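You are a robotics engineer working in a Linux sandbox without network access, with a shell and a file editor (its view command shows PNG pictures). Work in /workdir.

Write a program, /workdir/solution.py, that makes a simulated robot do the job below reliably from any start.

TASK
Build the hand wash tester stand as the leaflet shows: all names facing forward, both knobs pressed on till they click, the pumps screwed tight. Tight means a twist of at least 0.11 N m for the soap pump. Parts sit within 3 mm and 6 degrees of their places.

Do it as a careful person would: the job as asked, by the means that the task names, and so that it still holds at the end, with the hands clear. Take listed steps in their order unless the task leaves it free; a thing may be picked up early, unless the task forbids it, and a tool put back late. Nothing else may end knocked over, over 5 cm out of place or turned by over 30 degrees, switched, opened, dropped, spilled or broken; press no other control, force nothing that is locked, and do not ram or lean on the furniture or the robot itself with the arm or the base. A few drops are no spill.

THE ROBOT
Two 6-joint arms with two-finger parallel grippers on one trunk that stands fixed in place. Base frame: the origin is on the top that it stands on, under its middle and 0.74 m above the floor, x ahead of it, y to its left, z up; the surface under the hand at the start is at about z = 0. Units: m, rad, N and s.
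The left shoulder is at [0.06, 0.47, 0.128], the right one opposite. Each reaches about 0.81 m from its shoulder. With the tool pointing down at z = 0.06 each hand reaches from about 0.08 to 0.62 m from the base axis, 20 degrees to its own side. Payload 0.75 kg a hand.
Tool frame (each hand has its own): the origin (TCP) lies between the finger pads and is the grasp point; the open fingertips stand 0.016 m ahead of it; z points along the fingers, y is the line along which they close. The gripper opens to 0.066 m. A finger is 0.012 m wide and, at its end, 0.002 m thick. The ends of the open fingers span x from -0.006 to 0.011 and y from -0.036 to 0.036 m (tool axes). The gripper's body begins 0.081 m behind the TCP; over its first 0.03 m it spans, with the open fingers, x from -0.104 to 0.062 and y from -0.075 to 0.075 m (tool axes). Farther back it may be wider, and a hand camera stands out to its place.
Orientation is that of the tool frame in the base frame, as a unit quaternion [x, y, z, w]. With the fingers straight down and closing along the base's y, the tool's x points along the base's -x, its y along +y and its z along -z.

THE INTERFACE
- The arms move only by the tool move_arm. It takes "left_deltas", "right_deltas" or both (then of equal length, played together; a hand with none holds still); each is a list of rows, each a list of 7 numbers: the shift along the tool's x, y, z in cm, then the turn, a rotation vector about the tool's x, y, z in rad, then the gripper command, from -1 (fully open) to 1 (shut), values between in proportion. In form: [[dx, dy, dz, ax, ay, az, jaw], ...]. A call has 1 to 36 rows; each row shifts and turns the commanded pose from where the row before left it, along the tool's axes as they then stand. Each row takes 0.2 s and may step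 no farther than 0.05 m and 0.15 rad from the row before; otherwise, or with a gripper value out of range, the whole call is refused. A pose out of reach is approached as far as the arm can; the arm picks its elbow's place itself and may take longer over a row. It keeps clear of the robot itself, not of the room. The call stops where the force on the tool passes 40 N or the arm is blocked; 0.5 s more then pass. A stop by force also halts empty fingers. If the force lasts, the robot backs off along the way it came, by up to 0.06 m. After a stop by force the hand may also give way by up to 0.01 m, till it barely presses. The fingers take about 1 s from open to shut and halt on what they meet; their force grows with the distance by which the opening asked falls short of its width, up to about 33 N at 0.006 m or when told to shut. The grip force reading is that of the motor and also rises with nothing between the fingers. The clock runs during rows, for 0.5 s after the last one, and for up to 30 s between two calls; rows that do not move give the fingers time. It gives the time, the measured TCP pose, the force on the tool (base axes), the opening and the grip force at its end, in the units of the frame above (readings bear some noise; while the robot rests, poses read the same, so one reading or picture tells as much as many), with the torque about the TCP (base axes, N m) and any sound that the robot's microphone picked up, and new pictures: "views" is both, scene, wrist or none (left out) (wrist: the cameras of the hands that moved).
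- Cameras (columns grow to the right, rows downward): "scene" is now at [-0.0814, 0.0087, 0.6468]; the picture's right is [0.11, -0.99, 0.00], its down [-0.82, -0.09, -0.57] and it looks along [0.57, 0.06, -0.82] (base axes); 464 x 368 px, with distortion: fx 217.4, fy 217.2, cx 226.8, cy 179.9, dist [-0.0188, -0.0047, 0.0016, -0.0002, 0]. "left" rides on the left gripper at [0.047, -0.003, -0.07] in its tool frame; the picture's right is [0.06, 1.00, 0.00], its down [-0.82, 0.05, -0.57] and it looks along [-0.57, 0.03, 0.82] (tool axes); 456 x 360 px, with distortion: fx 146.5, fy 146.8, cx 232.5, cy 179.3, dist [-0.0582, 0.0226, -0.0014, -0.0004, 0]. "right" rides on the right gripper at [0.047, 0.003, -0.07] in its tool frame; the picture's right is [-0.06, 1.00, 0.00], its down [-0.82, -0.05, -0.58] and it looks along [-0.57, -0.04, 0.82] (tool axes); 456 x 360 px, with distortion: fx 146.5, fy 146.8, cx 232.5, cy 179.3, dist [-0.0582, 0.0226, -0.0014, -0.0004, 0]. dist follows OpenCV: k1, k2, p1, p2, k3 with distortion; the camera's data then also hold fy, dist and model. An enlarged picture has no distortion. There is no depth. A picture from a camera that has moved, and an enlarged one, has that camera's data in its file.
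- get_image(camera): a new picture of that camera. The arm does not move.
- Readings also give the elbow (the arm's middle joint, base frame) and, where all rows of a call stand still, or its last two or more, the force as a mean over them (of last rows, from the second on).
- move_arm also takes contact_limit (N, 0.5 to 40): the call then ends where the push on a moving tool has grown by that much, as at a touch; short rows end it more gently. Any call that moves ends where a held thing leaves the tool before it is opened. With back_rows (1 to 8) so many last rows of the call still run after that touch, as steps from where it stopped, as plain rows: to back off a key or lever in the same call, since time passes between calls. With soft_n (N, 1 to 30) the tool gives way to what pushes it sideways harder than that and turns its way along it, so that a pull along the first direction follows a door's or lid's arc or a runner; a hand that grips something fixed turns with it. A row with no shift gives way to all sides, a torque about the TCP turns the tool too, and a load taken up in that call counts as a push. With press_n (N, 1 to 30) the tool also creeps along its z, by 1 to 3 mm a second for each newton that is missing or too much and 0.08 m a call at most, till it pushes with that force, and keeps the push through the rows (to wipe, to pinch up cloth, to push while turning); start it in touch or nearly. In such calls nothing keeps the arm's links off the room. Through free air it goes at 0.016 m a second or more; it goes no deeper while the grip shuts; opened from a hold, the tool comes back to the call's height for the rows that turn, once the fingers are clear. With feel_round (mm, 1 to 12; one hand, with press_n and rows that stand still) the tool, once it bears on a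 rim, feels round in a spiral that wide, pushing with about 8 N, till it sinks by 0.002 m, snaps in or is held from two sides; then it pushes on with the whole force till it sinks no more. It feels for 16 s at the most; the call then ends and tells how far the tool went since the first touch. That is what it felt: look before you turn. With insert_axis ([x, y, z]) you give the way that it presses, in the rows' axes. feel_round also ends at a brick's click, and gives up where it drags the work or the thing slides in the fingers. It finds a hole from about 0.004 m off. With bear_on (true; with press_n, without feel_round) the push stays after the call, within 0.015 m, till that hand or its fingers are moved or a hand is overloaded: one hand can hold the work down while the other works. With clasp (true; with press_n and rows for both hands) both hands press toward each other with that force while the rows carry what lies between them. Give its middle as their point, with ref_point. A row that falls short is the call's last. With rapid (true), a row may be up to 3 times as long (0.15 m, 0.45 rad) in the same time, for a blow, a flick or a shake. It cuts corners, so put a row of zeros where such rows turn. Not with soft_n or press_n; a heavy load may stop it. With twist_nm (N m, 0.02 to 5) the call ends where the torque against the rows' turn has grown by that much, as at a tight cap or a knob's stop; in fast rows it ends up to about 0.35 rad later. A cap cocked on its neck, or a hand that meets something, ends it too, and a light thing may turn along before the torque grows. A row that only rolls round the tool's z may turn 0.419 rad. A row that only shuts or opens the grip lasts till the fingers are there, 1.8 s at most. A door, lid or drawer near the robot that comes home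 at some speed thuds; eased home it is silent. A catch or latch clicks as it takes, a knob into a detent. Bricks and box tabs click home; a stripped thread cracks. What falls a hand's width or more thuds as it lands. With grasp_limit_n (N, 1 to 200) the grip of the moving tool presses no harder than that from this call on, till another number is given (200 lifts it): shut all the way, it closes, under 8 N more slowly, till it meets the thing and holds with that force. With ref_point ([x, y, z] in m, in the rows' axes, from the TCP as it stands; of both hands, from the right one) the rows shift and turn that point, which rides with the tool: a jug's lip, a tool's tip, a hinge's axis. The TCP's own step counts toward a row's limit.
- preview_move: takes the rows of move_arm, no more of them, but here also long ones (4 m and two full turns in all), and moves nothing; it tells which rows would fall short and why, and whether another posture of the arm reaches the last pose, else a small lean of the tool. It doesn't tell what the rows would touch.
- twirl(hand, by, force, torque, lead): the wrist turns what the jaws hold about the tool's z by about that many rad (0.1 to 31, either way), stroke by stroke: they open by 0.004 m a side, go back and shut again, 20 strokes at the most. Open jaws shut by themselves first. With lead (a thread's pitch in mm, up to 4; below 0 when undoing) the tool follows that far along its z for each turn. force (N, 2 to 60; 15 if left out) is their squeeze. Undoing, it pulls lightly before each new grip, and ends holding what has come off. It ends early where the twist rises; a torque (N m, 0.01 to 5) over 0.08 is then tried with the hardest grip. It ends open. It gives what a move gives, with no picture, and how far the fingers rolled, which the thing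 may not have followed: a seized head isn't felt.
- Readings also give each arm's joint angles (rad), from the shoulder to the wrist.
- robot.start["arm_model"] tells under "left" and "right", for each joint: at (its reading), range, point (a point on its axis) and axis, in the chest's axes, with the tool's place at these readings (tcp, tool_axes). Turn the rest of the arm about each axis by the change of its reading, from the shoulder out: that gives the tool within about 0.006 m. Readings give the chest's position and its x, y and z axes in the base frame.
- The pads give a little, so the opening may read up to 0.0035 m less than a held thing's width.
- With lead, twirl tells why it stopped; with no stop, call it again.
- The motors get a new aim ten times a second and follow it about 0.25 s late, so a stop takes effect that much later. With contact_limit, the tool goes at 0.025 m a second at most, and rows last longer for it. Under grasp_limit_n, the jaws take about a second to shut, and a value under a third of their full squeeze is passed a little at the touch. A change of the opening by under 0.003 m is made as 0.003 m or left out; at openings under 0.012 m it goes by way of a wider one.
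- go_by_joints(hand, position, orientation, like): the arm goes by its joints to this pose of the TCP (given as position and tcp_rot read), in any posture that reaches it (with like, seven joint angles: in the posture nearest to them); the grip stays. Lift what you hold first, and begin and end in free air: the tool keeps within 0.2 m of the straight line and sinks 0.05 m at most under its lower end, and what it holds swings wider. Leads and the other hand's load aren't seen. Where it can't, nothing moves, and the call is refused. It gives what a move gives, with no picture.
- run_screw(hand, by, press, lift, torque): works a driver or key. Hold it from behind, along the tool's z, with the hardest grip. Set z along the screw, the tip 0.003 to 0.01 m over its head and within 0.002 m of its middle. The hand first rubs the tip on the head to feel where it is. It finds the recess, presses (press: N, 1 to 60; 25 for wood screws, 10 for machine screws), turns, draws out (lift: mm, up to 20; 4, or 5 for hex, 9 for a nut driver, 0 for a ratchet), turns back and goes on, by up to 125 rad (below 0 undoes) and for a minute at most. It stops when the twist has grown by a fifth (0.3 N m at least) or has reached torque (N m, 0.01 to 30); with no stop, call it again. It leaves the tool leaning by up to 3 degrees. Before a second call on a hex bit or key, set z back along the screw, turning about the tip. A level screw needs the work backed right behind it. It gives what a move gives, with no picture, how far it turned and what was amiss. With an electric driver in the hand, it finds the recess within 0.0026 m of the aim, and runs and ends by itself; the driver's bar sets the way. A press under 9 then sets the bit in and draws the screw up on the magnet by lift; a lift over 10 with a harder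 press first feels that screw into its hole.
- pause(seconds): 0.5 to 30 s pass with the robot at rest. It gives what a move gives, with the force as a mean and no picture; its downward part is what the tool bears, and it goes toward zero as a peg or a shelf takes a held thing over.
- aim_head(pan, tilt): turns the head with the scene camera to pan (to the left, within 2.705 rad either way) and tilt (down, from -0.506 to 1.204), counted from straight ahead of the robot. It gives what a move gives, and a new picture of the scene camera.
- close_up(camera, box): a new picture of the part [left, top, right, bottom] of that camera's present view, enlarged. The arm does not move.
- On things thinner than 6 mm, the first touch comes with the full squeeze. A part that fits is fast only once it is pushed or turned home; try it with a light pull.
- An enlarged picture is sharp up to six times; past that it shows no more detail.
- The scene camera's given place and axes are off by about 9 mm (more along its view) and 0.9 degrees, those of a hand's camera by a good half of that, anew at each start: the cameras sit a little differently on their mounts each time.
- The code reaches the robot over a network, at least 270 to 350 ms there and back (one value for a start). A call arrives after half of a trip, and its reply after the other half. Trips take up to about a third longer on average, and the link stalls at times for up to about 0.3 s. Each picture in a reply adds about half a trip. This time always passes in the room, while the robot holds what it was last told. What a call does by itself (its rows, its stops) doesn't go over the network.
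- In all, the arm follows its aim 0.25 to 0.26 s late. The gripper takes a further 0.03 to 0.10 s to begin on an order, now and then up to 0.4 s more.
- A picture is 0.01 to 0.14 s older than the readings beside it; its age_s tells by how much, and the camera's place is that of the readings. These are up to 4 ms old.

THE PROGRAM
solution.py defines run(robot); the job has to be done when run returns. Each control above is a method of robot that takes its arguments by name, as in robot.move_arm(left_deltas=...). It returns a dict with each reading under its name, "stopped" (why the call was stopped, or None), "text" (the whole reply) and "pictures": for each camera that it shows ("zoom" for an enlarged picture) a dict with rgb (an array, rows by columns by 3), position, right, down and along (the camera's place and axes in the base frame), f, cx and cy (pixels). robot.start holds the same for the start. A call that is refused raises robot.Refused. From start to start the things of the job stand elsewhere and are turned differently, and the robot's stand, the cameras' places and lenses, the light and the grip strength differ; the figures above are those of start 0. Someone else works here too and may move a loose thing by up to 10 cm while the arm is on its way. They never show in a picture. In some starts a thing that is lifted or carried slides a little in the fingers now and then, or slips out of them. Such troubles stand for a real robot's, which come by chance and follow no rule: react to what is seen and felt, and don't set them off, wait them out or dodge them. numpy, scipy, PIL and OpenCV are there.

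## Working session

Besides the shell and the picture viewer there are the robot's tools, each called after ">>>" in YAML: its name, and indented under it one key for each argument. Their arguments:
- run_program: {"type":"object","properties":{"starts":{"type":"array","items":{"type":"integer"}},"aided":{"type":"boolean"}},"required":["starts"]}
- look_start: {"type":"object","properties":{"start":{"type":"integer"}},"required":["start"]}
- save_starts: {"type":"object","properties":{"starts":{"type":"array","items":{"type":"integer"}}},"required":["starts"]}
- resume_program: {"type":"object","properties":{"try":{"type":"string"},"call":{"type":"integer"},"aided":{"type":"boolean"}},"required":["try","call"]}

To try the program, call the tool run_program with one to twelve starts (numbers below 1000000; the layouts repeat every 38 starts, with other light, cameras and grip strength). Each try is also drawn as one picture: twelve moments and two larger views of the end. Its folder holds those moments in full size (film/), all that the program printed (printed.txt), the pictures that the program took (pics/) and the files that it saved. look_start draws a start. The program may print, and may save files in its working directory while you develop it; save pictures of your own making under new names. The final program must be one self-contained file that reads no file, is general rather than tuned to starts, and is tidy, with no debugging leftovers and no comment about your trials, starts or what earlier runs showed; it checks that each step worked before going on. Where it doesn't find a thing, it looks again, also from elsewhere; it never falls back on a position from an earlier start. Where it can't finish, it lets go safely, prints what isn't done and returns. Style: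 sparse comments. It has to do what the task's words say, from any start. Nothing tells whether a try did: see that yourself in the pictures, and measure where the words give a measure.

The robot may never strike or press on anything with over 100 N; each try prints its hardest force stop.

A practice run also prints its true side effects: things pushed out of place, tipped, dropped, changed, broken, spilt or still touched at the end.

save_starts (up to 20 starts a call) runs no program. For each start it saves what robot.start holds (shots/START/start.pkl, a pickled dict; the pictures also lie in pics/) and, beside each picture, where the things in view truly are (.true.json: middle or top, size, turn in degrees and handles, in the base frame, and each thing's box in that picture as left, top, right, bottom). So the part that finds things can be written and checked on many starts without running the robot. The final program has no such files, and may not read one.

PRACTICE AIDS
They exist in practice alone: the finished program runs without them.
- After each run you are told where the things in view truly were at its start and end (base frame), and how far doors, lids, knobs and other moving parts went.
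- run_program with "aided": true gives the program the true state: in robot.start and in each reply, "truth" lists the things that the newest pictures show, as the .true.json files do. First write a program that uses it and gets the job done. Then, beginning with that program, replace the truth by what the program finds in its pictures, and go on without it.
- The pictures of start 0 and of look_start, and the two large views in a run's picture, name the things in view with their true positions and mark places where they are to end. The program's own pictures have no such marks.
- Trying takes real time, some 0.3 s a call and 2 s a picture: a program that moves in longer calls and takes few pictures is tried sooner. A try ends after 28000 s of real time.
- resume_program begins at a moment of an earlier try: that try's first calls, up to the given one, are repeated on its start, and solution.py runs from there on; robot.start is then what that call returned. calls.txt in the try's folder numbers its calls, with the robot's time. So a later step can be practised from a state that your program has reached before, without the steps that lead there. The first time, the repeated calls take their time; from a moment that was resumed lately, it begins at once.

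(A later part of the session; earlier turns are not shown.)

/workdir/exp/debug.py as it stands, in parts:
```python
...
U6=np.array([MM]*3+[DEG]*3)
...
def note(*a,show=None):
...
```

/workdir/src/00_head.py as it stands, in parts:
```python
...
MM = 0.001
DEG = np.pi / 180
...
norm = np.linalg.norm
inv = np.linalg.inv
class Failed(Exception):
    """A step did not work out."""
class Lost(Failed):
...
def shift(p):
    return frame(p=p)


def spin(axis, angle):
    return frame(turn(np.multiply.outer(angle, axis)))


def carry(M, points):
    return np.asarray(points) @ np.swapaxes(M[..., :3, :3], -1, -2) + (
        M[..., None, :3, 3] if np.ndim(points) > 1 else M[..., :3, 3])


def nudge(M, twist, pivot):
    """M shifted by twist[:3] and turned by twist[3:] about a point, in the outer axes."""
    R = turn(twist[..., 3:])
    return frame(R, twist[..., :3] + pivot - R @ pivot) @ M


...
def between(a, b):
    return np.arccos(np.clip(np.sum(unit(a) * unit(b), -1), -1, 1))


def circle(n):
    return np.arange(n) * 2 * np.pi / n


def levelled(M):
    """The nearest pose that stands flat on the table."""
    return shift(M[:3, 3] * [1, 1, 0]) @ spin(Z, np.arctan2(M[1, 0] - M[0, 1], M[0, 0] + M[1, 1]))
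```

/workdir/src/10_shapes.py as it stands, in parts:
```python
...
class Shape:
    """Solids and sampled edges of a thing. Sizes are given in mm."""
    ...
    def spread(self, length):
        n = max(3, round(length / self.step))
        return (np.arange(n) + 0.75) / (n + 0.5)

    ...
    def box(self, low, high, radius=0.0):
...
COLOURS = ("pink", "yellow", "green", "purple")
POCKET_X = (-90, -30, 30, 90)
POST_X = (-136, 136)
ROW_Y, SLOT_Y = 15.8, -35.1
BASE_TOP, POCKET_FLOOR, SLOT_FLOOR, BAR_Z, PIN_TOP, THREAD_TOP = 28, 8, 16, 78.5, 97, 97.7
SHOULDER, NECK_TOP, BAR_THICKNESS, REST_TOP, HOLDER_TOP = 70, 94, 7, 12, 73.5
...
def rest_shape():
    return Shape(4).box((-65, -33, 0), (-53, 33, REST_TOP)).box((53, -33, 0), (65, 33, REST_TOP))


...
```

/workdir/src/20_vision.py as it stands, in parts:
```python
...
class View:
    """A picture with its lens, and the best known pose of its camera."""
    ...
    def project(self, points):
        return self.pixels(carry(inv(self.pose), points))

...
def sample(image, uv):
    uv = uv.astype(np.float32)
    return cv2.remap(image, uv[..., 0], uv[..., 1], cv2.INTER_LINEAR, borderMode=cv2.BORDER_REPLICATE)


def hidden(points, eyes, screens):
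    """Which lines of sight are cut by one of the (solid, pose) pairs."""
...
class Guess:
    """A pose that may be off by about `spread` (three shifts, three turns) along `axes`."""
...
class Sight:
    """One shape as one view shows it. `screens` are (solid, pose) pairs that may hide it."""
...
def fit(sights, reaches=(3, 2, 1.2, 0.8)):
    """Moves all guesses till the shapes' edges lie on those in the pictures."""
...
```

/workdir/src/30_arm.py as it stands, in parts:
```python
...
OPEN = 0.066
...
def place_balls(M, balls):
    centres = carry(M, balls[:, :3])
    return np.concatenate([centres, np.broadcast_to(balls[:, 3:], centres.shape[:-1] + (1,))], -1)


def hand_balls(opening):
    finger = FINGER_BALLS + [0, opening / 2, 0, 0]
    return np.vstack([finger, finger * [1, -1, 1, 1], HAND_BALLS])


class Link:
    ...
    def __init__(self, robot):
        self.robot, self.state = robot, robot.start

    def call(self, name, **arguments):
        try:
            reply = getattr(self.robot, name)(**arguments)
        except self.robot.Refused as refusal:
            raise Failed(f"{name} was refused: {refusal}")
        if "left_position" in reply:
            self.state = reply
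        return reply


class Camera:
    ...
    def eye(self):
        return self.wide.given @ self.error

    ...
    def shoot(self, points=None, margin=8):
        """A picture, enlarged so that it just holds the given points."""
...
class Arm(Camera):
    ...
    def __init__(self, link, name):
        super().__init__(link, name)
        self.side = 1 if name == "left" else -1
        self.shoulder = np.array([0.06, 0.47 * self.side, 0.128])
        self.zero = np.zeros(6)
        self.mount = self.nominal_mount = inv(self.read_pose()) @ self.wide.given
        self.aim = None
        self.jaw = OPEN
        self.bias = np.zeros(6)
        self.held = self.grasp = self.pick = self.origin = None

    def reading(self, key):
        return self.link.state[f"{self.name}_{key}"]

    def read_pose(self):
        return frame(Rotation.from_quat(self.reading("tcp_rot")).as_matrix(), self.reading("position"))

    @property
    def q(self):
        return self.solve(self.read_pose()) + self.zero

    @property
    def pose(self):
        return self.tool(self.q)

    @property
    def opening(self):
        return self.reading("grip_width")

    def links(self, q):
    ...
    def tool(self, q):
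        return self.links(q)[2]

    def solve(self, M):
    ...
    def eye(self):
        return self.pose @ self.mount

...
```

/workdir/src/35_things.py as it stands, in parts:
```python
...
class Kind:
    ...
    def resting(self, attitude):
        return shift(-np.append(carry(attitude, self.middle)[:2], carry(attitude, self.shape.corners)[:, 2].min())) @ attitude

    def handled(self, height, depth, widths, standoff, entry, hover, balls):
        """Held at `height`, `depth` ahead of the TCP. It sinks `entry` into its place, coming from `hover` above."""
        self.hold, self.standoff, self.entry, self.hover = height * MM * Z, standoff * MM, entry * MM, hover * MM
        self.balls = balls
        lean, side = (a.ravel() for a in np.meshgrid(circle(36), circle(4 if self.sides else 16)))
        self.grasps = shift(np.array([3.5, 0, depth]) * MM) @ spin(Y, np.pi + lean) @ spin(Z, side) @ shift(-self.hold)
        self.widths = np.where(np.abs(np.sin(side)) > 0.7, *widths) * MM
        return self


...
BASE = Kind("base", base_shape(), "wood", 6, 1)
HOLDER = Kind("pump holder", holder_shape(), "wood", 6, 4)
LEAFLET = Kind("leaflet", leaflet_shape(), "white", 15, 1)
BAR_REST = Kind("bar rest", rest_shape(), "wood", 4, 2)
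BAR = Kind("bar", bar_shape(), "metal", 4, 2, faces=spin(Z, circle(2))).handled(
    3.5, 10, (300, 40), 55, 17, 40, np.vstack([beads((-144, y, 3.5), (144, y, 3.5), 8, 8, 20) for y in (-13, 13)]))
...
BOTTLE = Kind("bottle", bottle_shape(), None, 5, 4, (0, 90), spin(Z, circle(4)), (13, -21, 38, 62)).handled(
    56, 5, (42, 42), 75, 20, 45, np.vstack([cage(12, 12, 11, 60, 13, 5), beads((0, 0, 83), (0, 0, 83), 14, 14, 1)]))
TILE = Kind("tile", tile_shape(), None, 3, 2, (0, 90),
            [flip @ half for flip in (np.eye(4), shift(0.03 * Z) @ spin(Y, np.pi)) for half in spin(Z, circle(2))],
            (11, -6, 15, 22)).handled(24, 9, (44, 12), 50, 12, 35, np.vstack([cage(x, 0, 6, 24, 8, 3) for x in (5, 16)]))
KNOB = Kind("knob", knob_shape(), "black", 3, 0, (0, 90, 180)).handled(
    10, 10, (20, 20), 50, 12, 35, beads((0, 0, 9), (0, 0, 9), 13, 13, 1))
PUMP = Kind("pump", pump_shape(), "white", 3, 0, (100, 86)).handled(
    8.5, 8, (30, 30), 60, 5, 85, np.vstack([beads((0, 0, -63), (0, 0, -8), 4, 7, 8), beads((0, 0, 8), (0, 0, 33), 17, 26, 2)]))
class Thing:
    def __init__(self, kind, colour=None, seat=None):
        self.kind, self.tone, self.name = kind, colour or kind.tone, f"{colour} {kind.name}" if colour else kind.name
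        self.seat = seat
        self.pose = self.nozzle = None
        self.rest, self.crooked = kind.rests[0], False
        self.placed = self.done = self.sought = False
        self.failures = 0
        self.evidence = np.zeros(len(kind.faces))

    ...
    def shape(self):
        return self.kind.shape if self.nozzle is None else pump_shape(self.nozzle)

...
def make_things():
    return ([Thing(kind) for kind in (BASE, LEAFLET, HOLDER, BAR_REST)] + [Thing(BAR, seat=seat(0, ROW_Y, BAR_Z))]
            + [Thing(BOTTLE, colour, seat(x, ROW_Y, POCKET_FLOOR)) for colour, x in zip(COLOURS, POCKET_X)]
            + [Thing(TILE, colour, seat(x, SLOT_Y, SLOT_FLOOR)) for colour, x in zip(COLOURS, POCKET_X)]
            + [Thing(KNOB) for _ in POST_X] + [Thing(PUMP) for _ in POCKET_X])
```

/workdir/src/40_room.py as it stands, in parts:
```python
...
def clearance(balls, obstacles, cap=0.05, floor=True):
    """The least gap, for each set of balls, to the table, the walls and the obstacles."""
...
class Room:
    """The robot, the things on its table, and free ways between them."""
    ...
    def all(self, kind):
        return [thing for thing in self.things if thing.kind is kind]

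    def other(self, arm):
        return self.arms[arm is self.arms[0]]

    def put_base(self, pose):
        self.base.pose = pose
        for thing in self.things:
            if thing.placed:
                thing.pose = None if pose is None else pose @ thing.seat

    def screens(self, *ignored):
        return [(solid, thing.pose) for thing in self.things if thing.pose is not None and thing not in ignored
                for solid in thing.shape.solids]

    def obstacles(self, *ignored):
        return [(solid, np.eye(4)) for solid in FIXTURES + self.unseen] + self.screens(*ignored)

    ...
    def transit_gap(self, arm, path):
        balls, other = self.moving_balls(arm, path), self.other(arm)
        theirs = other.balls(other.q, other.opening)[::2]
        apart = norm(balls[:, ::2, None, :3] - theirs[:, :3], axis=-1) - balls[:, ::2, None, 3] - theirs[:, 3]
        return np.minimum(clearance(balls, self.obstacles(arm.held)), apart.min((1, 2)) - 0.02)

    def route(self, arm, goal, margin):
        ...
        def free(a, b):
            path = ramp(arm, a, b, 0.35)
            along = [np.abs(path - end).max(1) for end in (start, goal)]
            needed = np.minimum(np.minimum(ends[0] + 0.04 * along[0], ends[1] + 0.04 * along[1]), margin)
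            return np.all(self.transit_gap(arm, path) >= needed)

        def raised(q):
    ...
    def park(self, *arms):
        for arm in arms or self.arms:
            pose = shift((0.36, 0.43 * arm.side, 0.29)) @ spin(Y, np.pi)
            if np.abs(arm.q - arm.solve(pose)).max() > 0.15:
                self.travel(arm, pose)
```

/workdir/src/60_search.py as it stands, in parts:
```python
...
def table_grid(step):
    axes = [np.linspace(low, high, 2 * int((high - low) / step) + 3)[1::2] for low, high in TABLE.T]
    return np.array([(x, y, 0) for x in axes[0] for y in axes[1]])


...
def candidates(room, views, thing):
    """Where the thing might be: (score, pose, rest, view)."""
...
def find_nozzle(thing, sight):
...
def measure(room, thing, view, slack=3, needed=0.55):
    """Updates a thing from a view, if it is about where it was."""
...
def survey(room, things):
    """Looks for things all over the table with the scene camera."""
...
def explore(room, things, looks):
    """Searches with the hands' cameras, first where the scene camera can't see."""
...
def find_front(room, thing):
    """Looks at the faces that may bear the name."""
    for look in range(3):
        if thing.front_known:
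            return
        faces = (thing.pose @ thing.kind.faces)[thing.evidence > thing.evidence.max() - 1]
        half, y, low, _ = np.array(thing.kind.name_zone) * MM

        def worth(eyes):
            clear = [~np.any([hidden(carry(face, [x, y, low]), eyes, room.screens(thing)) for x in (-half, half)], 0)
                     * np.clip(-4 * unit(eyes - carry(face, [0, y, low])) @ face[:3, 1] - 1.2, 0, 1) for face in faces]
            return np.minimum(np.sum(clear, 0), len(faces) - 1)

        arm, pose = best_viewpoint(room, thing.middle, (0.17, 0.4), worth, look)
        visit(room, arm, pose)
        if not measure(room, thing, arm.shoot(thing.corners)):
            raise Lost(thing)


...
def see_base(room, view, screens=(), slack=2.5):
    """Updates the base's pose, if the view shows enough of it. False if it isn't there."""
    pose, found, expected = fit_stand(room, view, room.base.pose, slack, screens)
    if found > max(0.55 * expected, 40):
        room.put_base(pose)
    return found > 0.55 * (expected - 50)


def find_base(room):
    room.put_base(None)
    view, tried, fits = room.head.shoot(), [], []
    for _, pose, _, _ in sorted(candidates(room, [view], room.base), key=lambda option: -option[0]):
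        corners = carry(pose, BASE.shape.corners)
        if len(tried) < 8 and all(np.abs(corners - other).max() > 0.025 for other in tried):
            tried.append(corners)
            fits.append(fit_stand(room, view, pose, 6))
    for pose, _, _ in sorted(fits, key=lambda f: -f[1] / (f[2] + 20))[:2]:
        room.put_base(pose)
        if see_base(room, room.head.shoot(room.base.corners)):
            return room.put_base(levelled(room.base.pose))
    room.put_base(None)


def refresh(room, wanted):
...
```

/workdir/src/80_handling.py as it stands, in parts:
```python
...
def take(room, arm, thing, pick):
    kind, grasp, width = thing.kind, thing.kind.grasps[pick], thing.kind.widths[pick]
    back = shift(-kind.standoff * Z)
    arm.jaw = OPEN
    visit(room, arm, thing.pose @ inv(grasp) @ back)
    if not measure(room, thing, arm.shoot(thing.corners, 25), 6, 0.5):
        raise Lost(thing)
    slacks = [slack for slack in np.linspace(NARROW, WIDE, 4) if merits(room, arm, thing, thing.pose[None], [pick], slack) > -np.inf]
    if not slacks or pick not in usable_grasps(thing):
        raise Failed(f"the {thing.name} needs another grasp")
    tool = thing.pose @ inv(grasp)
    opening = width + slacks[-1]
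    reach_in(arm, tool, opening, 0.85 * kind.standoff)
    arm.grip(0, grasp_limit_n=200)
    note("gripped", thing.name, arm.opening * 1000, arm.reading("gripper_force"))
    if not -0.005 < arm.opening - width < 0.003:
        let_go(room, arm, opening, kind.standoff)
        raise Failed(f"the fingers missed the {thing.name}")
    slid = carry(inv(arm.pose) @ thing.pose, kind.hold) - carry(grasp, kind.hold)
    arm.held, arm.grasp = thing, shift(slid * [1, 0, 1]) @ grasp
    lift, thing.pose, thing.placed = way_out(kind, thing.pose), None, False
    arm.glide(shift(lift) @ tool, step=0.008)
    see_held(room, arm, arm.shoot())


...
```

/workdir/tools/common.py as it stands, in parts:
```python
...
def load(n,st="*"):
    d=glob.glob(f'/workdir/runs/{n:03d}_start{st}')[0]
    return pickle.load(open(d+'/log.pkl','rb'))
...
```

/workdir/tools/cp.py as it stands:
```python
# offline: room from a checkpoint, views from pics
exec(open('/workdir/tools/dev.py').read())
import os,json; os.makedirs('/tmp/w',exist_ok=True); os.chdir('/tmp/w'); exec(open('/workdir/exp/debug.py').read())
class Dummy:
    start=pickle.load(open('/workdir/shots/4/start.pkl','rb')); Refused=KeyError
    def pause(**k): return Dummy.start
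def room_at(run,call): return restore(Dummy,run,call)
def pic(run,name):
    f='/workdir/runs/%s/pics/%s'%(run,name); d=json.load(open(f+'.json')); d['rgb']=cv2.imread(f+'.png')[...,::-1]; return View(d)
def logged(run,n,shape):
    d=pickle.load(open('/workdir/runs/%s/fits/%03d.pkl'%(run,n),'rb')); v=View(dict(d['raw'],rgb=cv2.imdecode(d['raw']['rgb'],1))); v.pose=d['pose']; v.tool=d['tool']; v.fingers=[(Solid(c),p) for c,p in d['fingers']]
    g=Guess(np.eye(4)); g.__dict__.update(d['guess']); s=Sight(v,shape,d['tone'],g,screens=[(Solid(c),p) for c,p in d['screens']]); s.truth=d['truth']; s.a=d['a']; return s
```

```bash
cd /workdir; cat > /tmp/h2.py <<'E'
exec(open('/workdir/tools/cp.py').read())
def held(thing,view,grasp,screens,n):
    pose=view.tool@grasp; rng=np.random.default_rng(0)
    def trial(spread,u=0):
        guess=Guess(pose,spread,carry(pose,thing.kind.hold),view.tool[:3,:3]); guess.u+=u
        s=Sight(view,thing.shape,thing.tone,guess,screens=screens)
        fit([s],(3,2,1.2,0.8) if spread[0]>1 else (1.5,1,0.8)); return s
    loose=(4,0.6,4,1.5,8,1.5)
    still=trial((0.8,0.5,0.8,.3,.3,.3)); fits=[trial(loose)]
    for _ in range(n):
        if max(s.share for s in fits+[still])>0.8: break
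        fits.append(trial(loose,rng.uniform(-1.3,1.3,6)*[1,0,1,0,1,0]))
    best=max(fits,key=lambda s:s.share-0.01*np.sum(s.thing.u**2))
    s=best if best.share>max(still.share+0.08,0.65) else still
    return inv(view.tool)@s.thing.pose,s.share
rng=np.random.default_rng(1)
for run in ('015_start4','017_start4'):
  for f in sorted(glob.glob('/workdir/runs/%s/fits/*.pkl'%run))[::1]:
    d=pickle.load(open(f,'rb'))
    if d['a'][0]!='held' or rng.uniform()>.45: continue
    t=[t for t in make_things() if t.name==d['a'][1]][0]; n=int(f[-7:-4]); s=logged(run,n,t.shape)
    if t.kind is PUMP: find_nozzle(t,s)
    g=inv(s.view.tool)@s.thing.pose; tip=-0.065*Z*(t.kind is PUMP); out=[]; t0=time.time()
    for tw in ([0]*6,[0,0,4,0,0,0],[3,0,3,0,0,0],[0,0,0,0,8,0],[-2,0,3,0,-8,0]):
        g1,sh=held(t,s.view,nudge(g,-np.array(tw)*U6,carry(g,t.kind.hold)),s.screens,10)
        out.append('%.1f(%.2f)'%(norm(carry(g1,tip)-carry(g,tip))/MM,sh))
    print(run[:3],n,t.name,*out,'%.0fs'%(time.time()-t0))
E
timeout 500 python /tmp/h2.py
```

```text
015 6 green tile 0.0(0.42) 4.1(0.00) 4.5(0.00) 3.5(0.45) 6.3(0.38) 1s
015 10 yellow tile 0.2(1.00) 4.3(0.95) 0.3(1.00) 3.2(0.95) 4.0(0.95) 0s
015 12 yellow tile 0.1(1.00) 3.1(0.95) 0.1(1.00) 0.7(1.00) 0.2(1.00) 0s
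015 17 pink tile 0.1(1.00) 0.4(1.00) 0.2(1.00) 0.2(1.00) 0.3(1.00) 0s
015 22 bar 0.0(0.98) 0.7(0.97) 4.1(0.79) 0.0(0.98) 0.1(0.98) 0s
017 4 bar 0.0(0.96) 0.1(0.96) 0.0(0.96) 0.0(0.96) 0.1(0.96) 0s
017 10 knob 0.1(0.87) 0.4(0.87) 0.1(0.87) 1.9(0.87) 1.6(0.87) 0s
017 13 knob 0.0(0.90) 0.3(0.90) 0.3(0.90) 1.9(0.93) 1.9(0.90) 0s
017 20 knob 0.1(0.97) 0.7(0.97) 0.1(1.00) 1.2(0.93) 0.2(0.97) 0s
017 21 knob 0.0(0.93) 0.7(0.93) 0.8(0.90) 0.9(0.97) 0.4(0.93) 0s
017 23 knob 0.0(0.86) 0.7(0.90) 0.5(0.81) 0.3(0.86) 0.7(0.90) 0s
017 28 pump 0.4(0.80) 1.5(0.84) 1.4(0.85) 1.8(0.82) 1.0(0.83) 0s
017 40 pump 0.3(0.79) 0.9(0.84) 1.5(0.84) 1.9(0.88) 1.6(0.89) 0s
017 42 pump 4.6(0.80) 4.1(0.81) 4.5(0.80) 4.9(0.80) 4.1(0.81) 0s
```

```bash
cd /workdir; python - <<'E'
import json
d=json.load(open('shots/1/pics/000_scene.true.json'))
d=d if isinstance(d,list) else d.get('things',d)
for t in d:
    if 'pump' in t['name'] or 'bar' in t['name']: print(t)
import pickle,numpy as np
L=pickle.load(open('runs/009_start1/log.pkl','rb'))
np.set_printoptions(precision=3,suppress=True)
for n,p,e in L['things']:
    if n=='pump': print(p[:3,3],np.degrees(np.arctan2(p[1,2],p[0,2])))
E
```

```text
{'name': 'locking bar', 'centre': [0.424, 0.015, 0.015], 'size': [0.3, 0.04, 0.007], 'yaw': -88.0, 'tilt': 0, 'foot_top_z': [0.012, 0.019], 'box': [175, 159, 264, 172]}
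{'name': 'soap pump', 'centre': [0.118, -0.04, 0.019], 'size': [0.03, 0.041, 0.107], 'yaw': 124.0, 'tilt': 100, 'foot_top_z': [-0.008, 0.046], 'box': [219, 245, 259, 261]}
{'name': 'soap pump', 'centre': [0.215, -0.311, 0.019], 'size': [0.03, 0.041, 0.107], 'yaw': 134.0, 'tilt': 100, 'foot_top_z': [-0.008, 0.046], 'box': [310, 214, 349, 230]}
{'name': 'soap pump', 'centre': [0.305, -0.273, 0.019], 'size': [0.03, 0.041, 0.107], 'yaw': -57.0, 'tilt': 100, 'foot_top_z': [-0.008, 0.046], 'box': [296, 191, 329, 203]}
{'name': 'soap pump', 'centre': [0.501, -0.339, 0.019], 'size': [0.03, 0.041, 0.107], 'yaw': -29.0, 'tilt': 100, 'foot_top_z': [-0.008, 0.046], 'box': [311, 142, 333, 152]}
[ 0.303 -0.286  0.019] -98.6797968138705
[ 0.13  -0.029  0.019] 82.47657691021938
[ 0.507 -0.354  0.018] -70.34438934736174
[ 0.227 -0.303  0.016] 88.99067924486887
```

```bash
cd /workdir; git init -q 2>/dev/null; mkdir -p bak; cp -r src bak/src_ctx4; python - <<'E'
import re
def sub(f,a,b,n=1):
    s=open(f).read(); assert s.count(a)>=1,(f,a); open(f,'w').write(s.replace(a,b) if n==0 else s.replace(a,b,n))
open('/workdir/tools/sub.py','w').write('''def sub(f,a,b):
    f='/workdir/'+f if '/' in f else __import__('glob').glob('/workdir/src/%s*.py'%f)[0]
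    s=open(f).read(); assert s.count(a)==1,(f,s.count(a),a); open(f,'w').write(s.replace(a,b))
def redef(f,name,new):
    import re
    f=__import__('glob').glob('/workdir/src/%s*.py'%f)[0]; s=open(f).read()
    m=re.search(r'^def %s\\(.*?(?=^\\S|\\Z)'%name,s,re.S|re.M); assert m,name
    open(f,'w').write(s[:m.start()]+(new.strip('\\n')+'\\n\\n\\n' if new else '')+s[m.end():])
''')
E
rm -rf .git
python - <<'E'
exec(open('/workdir/tools/sub.py').read())
sub('00','''        thing.pose = None
''','''        thing.pose, thing.placed = None, False
''')
sub('10','''    return Shape(4).box((-65, -33, 0), (-53, 33, REST_TOP)).box((53, -33, 0), (65, 33, REST_TOP))''',
'''    shape = Shape(4).box((-53, -6, 0), (53, 6, 8))
    return shape.box((-65, -33, 0), (-53, 33, REST_TOP)).box((53, -33, 0), (65, 33, REST_TOP))''')
sub('30','''        self.robot, self.state = robot, robot.start
''','''        self.robot, self.state, self.clicks = robot, robot.start, 0
''')
sub('30','''            self.state = reply
        return reply''','''            self.state = reply
        self.clicks += any("heard" in line and ("snap" in line or "click" in line) for line in reply["text"].splitlines())
        return reply''')
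sub('30','''self.held = self.grasp = self.pick = self.origin = None''','''self.held = self.grasp = self.origin = None''')
sub('35','''        self.balls = balls
        lean, side = (a.ravel() for a in np.meshgrid(circle(36), circle(4 if self.sides else 16)))
        self.grasps = shift(np.array([3.5, 0, depth]) * MM) @ spin(Y, np.pi + lean) @ spin(Z, side) @ shift(-self.hold)
        self.widths = np.where(np.abs(np.sin(side)) > 0.7, *widths) * MM
        return self
''','''        self.depth, self.widths, self.balls = depth * MM, np.array(widths) * MM, balls
        lean, side, ahead = (a.ravel() for a in np.meshgrid(circle(36), circle(4 if self.sides else 24), (depth, depth + 3.5)))
        self.grasps = shift((3.5 * X + np.outer(ahead, Z)) * MM) @ spin(Y, np.pi + lean) @ spin(Z, side) @ shift(-self.hold)
        return self

    def width(self, grasps):
        return np.where(np.abs(grasps[..., 1, 0]) > 0.7, *self.widths)
''')
sub('35','''        self.failures = 0
''','''        self.failures = self.wound = 0
''')
sub('40','''    def put_base(self, pose):''','''    @property
    def bearer(self):
        return next((arm for arm in self.arms if arm.held), None)

    def put_base(self, pose):''')
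sub('40','''            return np.all(self.transit_gap(arm, path) >= needed)
''','''            return np.all(self.transit_gap(arm, path) >= needed) and tilt(path) < tilt(np.array([start, goal])) + 0.45

        def tilt(path):
            return between((arm.tool(path) @ arm.grasp)[:, :3, 2], Z).max() if arm.held and arm.held.kind is BOTTLE else 0
''')
sub('40','''            pose = shift((0.36, 0.43 * arm.side, 0.29)) @ spin(Y, np.pi)
''','''            pose = arm.origin if arm.held else shift((0.36, 0.43 * arm.side, 0.29)) @ spin(Y, np.pi)
''')
sub('60','''    for look in range(3):
        if thing.front_known:
            return
''','''    for look in range(3):
        if thing.front_known:
            break
''')
sub('60','''            raise Lost(thing)


def find_leaflet''','''            raise Lost(thing)
    if thing.front_known:
        face = thing.kind.faces[np.argmax(thing.evidence)]
        thing.pose, thing.rest, thing.evidence = thing.pose @ face, thing.rest @ face, 1.5 * (np.arange(len(thing.evidence)) == 0)


def find_leaflet''')
redef('60','refresh','''
def check_base(room):
    room.park()
    view = room.head.shoot()
    if room.base.pose is None or not see_base(room, view, slack=5):
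        find_base(room)
    return view


def refresh(room, wanted):
    """Checks that the loose things are where they were, and looks for the ones that aren't."""
    before, room.picture = room.picture, check_base(room)
    loose = [thing for thing in room.things if not thing.placed and thing.kind not in (BASE, LEAFLET, BAR_REST)]
    for thing in loose if before else ():
        if thing.pose is None or hidden(thing.corners, room.head.eye()[:3, 3], room.screens(thing)).mean() > 0.6:
            continue
        uv = room.picture.project(thing.corners)
        patch = np.stack(np.meshgrid(*np.linspace(uv.min(0) - 2, uv.max(0) + 2, 30).T), -1)
        alike = np.corrcoef([sample(view.rgb, patch).ravel() for view in (before, room.picture)])[0, 1]
        if not alike > 0.9 and not measure(room, thing, room.head.shoot(thing.corners), 5, 0.5):
            thing.pose = None
    missing = [thing for thing in loose if thing.pose is None]
    if any(not thing.sought or thing is wanted for thing in missing):
        survey(room, missing)
        room.unseen = []
        explore(room, missing, 4 + 4 * wanted.failures * (wanted.pose is None))
    for thing in loose:
        thing.sought = thing.pose is None
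    bar, rest = room.all(BAR) + room.all(BAR_REST)
    if rest.pose is None and bar.pose is not None:
        rest.pose = levelled(bar.pose)
''')
sub('60','''            return room.put_base(levelled(room.base.pose))
    room.put_base(None)
''','''            return room.put_base(levelled(room.base.pose))
    room.put_base(None)
    raise Failed("the base is nowhere to be seen")
''')
E
cat > src/70_plan.py <<'E'
# ---------------------------------------------------------------- choosing grasps

WIDE, NARROW = 0.014, 0.008  # how much wider than a thing the fingers open


def way_out(kind, pose):
    """The lift that frees a thing from where it rests."""
    return pose[:3, 2] * kind.hover if pose[2, 2] > 0.9 else 0.04 * Z


def usable(thing, grasps):
    """The grasps in which the hand touches the thing with its pads alone."""
    solids, good = [(solid, np.eye(4)) for solid in thing.shape.solids], np.zeros(len(grasps), bool)
    for width in set(thing.kind.widths[thing.kind.widths < OPEN]):
        hands = inv(grasps) @ shift(np.outer([0, -0.01, -0.025], Z))[:, None]
        gaps = clearance(place_balls(hands, hand_balls(width + 0.004)), solids, 0.002, floor=False)
        good |= (gaps.min(0) > 0) & (thing.kind.width(grasps) == width)
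    return grasps[good]


def merits(room, arm, thing, poses, grasps, slack=NARROW):
    """How good each grasp is for taking or leaving the thing at each pose; -inf where it can't be done."""
    kind = thing.kind
    least_gap, least_leeway = (0.001, 0.06) if len(grasps) > 1 else (-0.001, 0.01)  # a chosen grasp gets some grace
    tools = poses[:, None] @ inv(grasps)
    merit = np.full(tools.shape[:2], -np.inf)
    level = np.abs(tools[..., 2, 1]) < (0.2 if kind.sides and not thing.crooked else 0.55)
    for width in set(kind.widths):
        chosen = level & (tools[..., 2, 2] < -0.1) & (kind.width(grasps) == width)
        if not chosen.any():
            continue
        _, first, copies = np.unique(tools[chosen].round(4).reshape(-1, 16) + 0.0, True, True, axis=0)
        tool, lift = tools[chosen][first], way_out(kind, poses[0])
        q = arm.solve(np.array([tool @ shift(-f * kind.standoff * Z) for f in (0, 0.25, 0.55, 1)]
                               + [shift(f * lift) @ tool for f in (0.5, 1)]))
        leeway = np.minimum(arm.leeway(q).min(0), 0.9 - np.abs(q - q[0]).max((0, 2)))
        gap, reached = np.full(len(tool), -1.0), leeway > least_leeway
        if reached.any():
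            balls = arm.balls(q[:, reached], width + slack) * [1, 1, 1, 1.15]
            gap[reached] = clearance(balls, room.obstacles(thing), 0.012).min(0)
        worth = (np.log(np.maximum(gap, 3e-4) / 0.012) + 0.5 * np.log(np.clip(leeway, 1e-3, 0.35) / 0.35)
                 - 0.7 * between(tool[:, :3, 2], -Z) ** 2 - 3 * np.abs(tool[:, 2, 1]) - 0.1 * np.abs(q[0, :, 3])
                 - 0.3 * (tool @ arm.mount)[:, 2, 2] - 0.5 * (width < 0.015))
        merit[chosen] = np.where(gap > least_gap, worth, -np.inf)[copies.ravel()]
    return merit - 300 * (carry(grasps, kind.hold)[:, 2] - kind.depth)


def best_carry(room, thing, takes, poses):
    """For each pose the best way to bring the thing there: (merit, arm, grasp)."""
    best = [(-np.inf, None, None)] * len(poses)
    for arm, (grasps, taking) in takes.items():
        if len(grasps):
            total = merits(room, arm, thing, poses, grasps) + taking
            best = [max(old, (row.max(), arm, grasps[row.argmax()]), key=lambda way: way[0]) for old, row in zip(best, total)]
    return best


def feasible(room, thing, poses):
    """For each arm the grasps that work at any of the poses, and their merits. Failures shuffle their order."""
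    grasps, ways, rng = usable(thing, thing.kind.grasps), {}, np.random.default_rng(thing.failures)
    for arm in room.arms:
        merit = merits(room, arm, thing, poses, grasps).max(0) + rng.normal(0, 0.2 * max(thing.failures - 1, 0), len(grasps))
        ways[arm] = grasps[merit > -np.inf], merit[merit > -np.inf]
    return ways


def free_spots(room, thing):
    """Places to set a thing down, those first that both arms reach well."""
    points, radius = table_grid(0.02), min(thing.kind.radius, 0.055)
    balls = np.append(points + 0.02 * Z, np.full((len(points), 1), 0.7 * radius if thing.kind is BOTTLE else radius), 1)
    gaps = clearance(balls[:, None], room.obstacles(thing), floor=False)
    reach = np.max([norm(points - arm.shoulder, axis=1) for arm in room.arms], 0)
    spots = []
    for k in np.argsort(np.maximum(reach, 0.55) - 3 * gaps):
        if gaps[k] > 0.015 and points[k, 0] > 0.09 and all(norm(points[k] - other) > 0.05 for other in spots):
            spots.append(points[k])
    return spots[:20]


def staging_poses(room, thing, spot, rest):
    poses = shift(spot) @ spin(Z, circle(12)) @ rest
    free = clearance(place_balls(poses, thing.kind.balls), room.obstacles(thing), floor=False) > 0.004
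    return poses[free & (carry(rest, thing.shape.corners)[:, 2].min() > -0.004)]


def plan_detour(room, thing, takes, goals):
    """Where to set a thing down so that it can be taken anew and brought to its place: (arm, grasp, pose)."""
    kind, wants, options = thing.kind, feasible(room, thing, goals), []
    rests = [kind.resting(rest @ face) for rest in kind.rests[:1 if kind is PUMP else 2] for face in kind.faces]
    rests = list({tuple(rest[2].round(3)): rest for rest in rests if kind is not BOTTLE or rest[2, 2] > 0.9}.values())
    for spot in free_spots(room, thing):
        for rest in rests:
            poses = staging_poses(room, thing, spot, rest)
            there = best_carry(room, thing, takes, poses) if len(poses) else []
            if any(arm for _, arm, _ in there):
                upright = rest[2, :3] @ goals[0, 2, :3]
                options += [(merit + max(onward[0], -30) + 2 * upright, arm, grasp, pose) for (merit, arm, grasp), onward, pose
                            in zip(there, best_carry(room, thing, wants, poses), poses) if arm]
        if sum(option[0] > -7 for option in options) > 8:
            break
    if not options:
        raise Failed(f"no hand can move the {thing.name}")
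    note("detour", max(o[0] for o in options), len(options))
    return max(options, key=lambda option: option[0])[1:]


def free_seats(room, thing):
    """The poses on the base that the thing may end in."""
    kind = thing.kind
    if kind.sides:
        return thing.seat @ (kind.faces if kind is BAR else inv(kind.faces[[np.argmax(thing.evidence)]]))
    taken = [other.seat[0, 3] for other in room.all(kind) if other.placed]
    xs = [x for x in (POST_X if kind is KNOB else POCKET_X) if not np.isclose(x * MM, taken).any()]
    return np.concatenate([seat(x, ROW_Y, THREAD_TOP if kind is PUMP else BAR_Z + BAR_THICKNESS) @ spin(Z, circle(24)) for x in xs])


def plan(room, thing, takes, direct=True):
    """The next carry: (arm, grasp, seat, None), or (arm, grasp, None, a pose on the table) if it needs a new grasp."""
    seats = free_seats(room, thing)
    goals = room.base.pose @ seats
    ways = [(merit + 15 * norm(goal[:3, 3] - arm.shoulder) * (thing.kind is PUMP), arm, grasp, seat, None)
            for (merit, arm, grasp), goal, seat in zip(best_carry(room, thing, takes, goals), goals, seats) if arm]
    if ways and direct and thing.front_known:
        return max(ways, key=lambda way: way[0])[1:]
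    arm, grasp, pose = plan_detour(room, thing, takes, goals)
    return arm, grasp, None, pose


E
cat > tools/plan_test.py <<'E'
exec(open('/workdir/tools/cp.py').read())
def from_truth(st):
    room=Room(Dummy); room.unseen=[]
    d=json.load(open('/workdir/shots/%d/pics/000_scene.true.json'%st)); d=d if isinstance(d,list) else d['things']
    for t in room.things:
        c=[x for x in d if x['name'].split()[-1]==t.name.split()[-1] and (t.tone not in COLOURS or t.tone in x['name']) and x['centre'][1]>-.46]
        if t.kind is LEAFLET: t.pose=shift(.52*X); continue
        if not c: print('(no %s)'%t.name,end=' '); continue
        x=c[0]; d.remove(x); yaw=x['yaw']*DEG
        if t.kind is PUMP and x['centre'][2]>.04: t.pose=shift((*x['centre'][:2],HOLDER_TOP*MM)); t.crooked=True; t.nozzle=yaw; continue
        if t.kind is PUMP: yaw+=45*DEG; t.nozzle=np.pi/2
        t.pose=shift((*x['centre'][:2],0))@spin(Z,yaw)@t.rest; t.evidence[0]=2
    return room
if __name__=='__main__':
 for st in map(int,sys.argv[1:]):
  print(st,end=': '); room=from_truth(st); t0=time.time()
  for kind in (BOTTLE,TILE,BAR,KNOB,PUMP):
   for i in range(16):
    todo=[t for t in room.all(kind) if not t.placed and t.pose is not None and t.failures<2]
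    if not todo: break
    t=min(todo,key=lambda t:(t.failures,-norm(t.middle-carry(room.base.pose,t.seat[:3,3])) if kind.sides else 0))
    try: arm,g,seat_,pose=plan(room,t,feasible(room,t,t.pose[None]))
    except Failed as f: print('FAIL',t.name,t.middle,end=' | '); t.failures+=1; continue
    if pose is None: pose=room.base.pose@seat_; t.seat=seat_; t.placed=True
    else: print('DETOUR',t.name,end=' | '); t.failures+=.5
    m=[merits(room,arm,t,p[None],g[None])[0,0] for p in (t.pose,pose)]
    if min(m)<-3.5: print(t.name,np.round(m,1),end=' | ')
    t.pose=pose; t.crooked=False
    if t.placed and kind is PUMP: t.nozzle=0; t.seat=shift(t.seat[:3,3]-.008*Z); t.pose=room.base.pose@t.seat
  print('LEFT',[t.name for t in room.things[4:] if not t.placed],'%.0fs'%(time.time()-t0),flush=True)
E
(timeout 560 python tools/plan_test.py 0 1 2 3 4 5 6 7 8 9 > /tmp/p1.txt 2>&1 & timeout 560 python tools/plan_test.py 10 11 12 13 14 15 16 17 18 19 > /tmp/p2.txt 2>&1; wait); cat /tmp/p1.txt /tmp/p2.txt
```

```text
0: (no pump holder) (no bar rest) DETOUR pump | Traceback (most recent call last):
  File "/workdir/tools/plan_test.py", line 22, in <module>
    try: arm,g,seat_,pose=plan(room,t,feasible(room,t,t.pose[None]))
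                                      ~~~~~~~~^^^^^^^^^^^^^^^^^^^^^
  File "/workdir/src/70_plan.py", line 60, in feasible
    grasps, ways, rng = usable(thing, thing.kind.grasps), {}, np.random.default_rng(thing.failures)
                                                              ~~~~~~~~~~~~~~~~~~~~~^^^^^^^^^^^^^^^^
  File "numpy/random/_generator.pyx", line 5082, in numpy.random._generator.default_rng
  File "numpy/random/_pcg64.pyx", line 123, in numpy.random._pcg64.PCG64.__init__
  File "numpy/random/bit_generator.pyx", line 535, in numpy.random.bit_generator.BitGenerator.__init__
  File "numpy/random/bit_generator.pyx", line 307, in numpy.random.bit_generator.SeedSequence.__init__
TypeError: SeedSequence expects int or sequence of ints for entropy not 0.5
10: (no pump holder) (no bar rest) DETOUR pump | Traceback (most recent call last):
  File "/workdir/tools/plan_test.py", line 22, in <module>
    try: arm,g,seat_,pose=plan(room,t,feasible(room,t,t.pose[None]))
                                      ~~~~~~~~^^^^^^^^^^^^^^^^^^^^^
  File "/workdir/src/70_plan.py", line 60, in feasible
    grasps, ways, rng = usable(thing, thing.kind.grasps), {}, np.random.default_rng(thing.failures)
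                                                              ~~~~~~~~~~~~~~~~~~~~~^^^^^^^^^^^^^^^^
  File "numpy/random/_generator.pyx", line 5082, in numpy.random._generator.default_rng
  File "numpy/random/_pcg64.pyx", line 123, in numpy.random._pcg64.PCG64.__init__
  File "numpy/random/bit_generator.pyx", line 535, in numpy.random.bit_generator.BitGenerator.__init__
  File "numpy/random/bit_generator.pyx", line 307, in numpy.random.bit_generator.SeedSequence.__init__
TypeError: SeedSequence expects int or sequence of ints for entropy not 0.5
```

```bash
cd /workdir; python - <<'E'
exec(open('/workdir/tools/sub.py').read())
sub('tools/plan_test.py',"t.failures+=.5","pass")
sub('tools/plan_test.py',"        if not c: print(","""        if t.kind is BAR_REST: continue
        if t.kind is HOLDER:
            v=View(pickle.load(open('/workdir/shots/%d/start.pkl'%st,'rb'))['pictures']['scene'])
            o=[o for o in candidates(room,[v],t) if -.4<o[1][1,3]<-.15]
            if o: t.pose=max(o,key=lambda o:o[0])[1]; print('holder',t.pose[:2,3],end=' ')
            continue
        if not c: print(""")
E
(timeout 560 python tools/plan_test.py 0 1 2 3 4 5 6 7 8 9 > /tmp/p1.txt 2>&1 & timeout 560 python tools/plan_test.py 10 11 12 13 14 15 16 17 18 19 > /tmp/p2.txt 2>&1; wait); cat /tmp/p1.txt /tmp/p2.txt
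```

```text
0: holder [ 0.38 -0.26] LEFT [] 3s
1: holder [ 0.38 -0.26] DETOUR pump | pump [-3.6 -3.4] | LEFT [] 9s
2: holder [ 0.37 -0.25] DETOUR green bottle | DETOUR purple bottle | LEFT [] 4s
3: holder [ 0.38 -0.26] DETOUR pump | LEFT [] 6s
4: holder [ 0.36 -0.25] LEFT [] 3s
5: holder [ 0.38 -0.21] DETOUR purple tile | LEFT [] 4s
6: holder [ 0.38 -0.26] DETOUR pump | FAIL pump [ 0.32 -0.29  0.02] | FAIL pump [ 0.32 -0.29  0.02] | LEFT ['pump'] 8s
7: holder [ 0.36 -0.26] FAIL pump [ 0.32 -0.2   0.02] | pump [-4.8 -3.1] | FAIL pump [ 0.32 -0.2   0.02] | LEFT ['pump'] 6s
8: holder [ 0.41 -0.26] DETOUR pump | LEFT [] 7s
9: holder [ 0.38 -0.27] DETOUR purple bottle | DETOUR pump | LEFT [] 5s
10: holder [ 0.39 -0.26] DETOUR pump | pump [-4.9 -3.4] | DETOUR pump | DETOUR pump | LEFT [] 15s
11: holder [ 0.41 -0.27] DETOUR purple tile | FAIL pump [ 0.49 -0.24  0.02] | FAIL pump [ 0.49 -0.24  0.02] | LEFT ['pump'] 8s
12: holder [ 0.41 -0.28] DETOUR pump | pump [-3.1 -3.9] | DETOUR pump | LEFT [] 10s
13: holder [ 0.38 -0.27] DETOUR purple tile | DETOUR pump | LEFT [] 8s
14: holder [ 0.45 -0.2 ] (no pump) LEFT ['pump'] 3s
15: holder [ 0.38 -0.26] LEFT [] 3s
16: holder [ 0.39 -0.27] LEFT [] 3s
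17: holder [ 0.4  -0.26] (no knob) DETOUR pump | LEFT ['knob'] 4s
18: holder [ 0.37 -0.21] DETOUR pump | LEFT [] 6s
19: holder [ 0.38 -0.2 ] knob [-2.2 -3.6] | DETOUR pump | LEFT [] 4s
```

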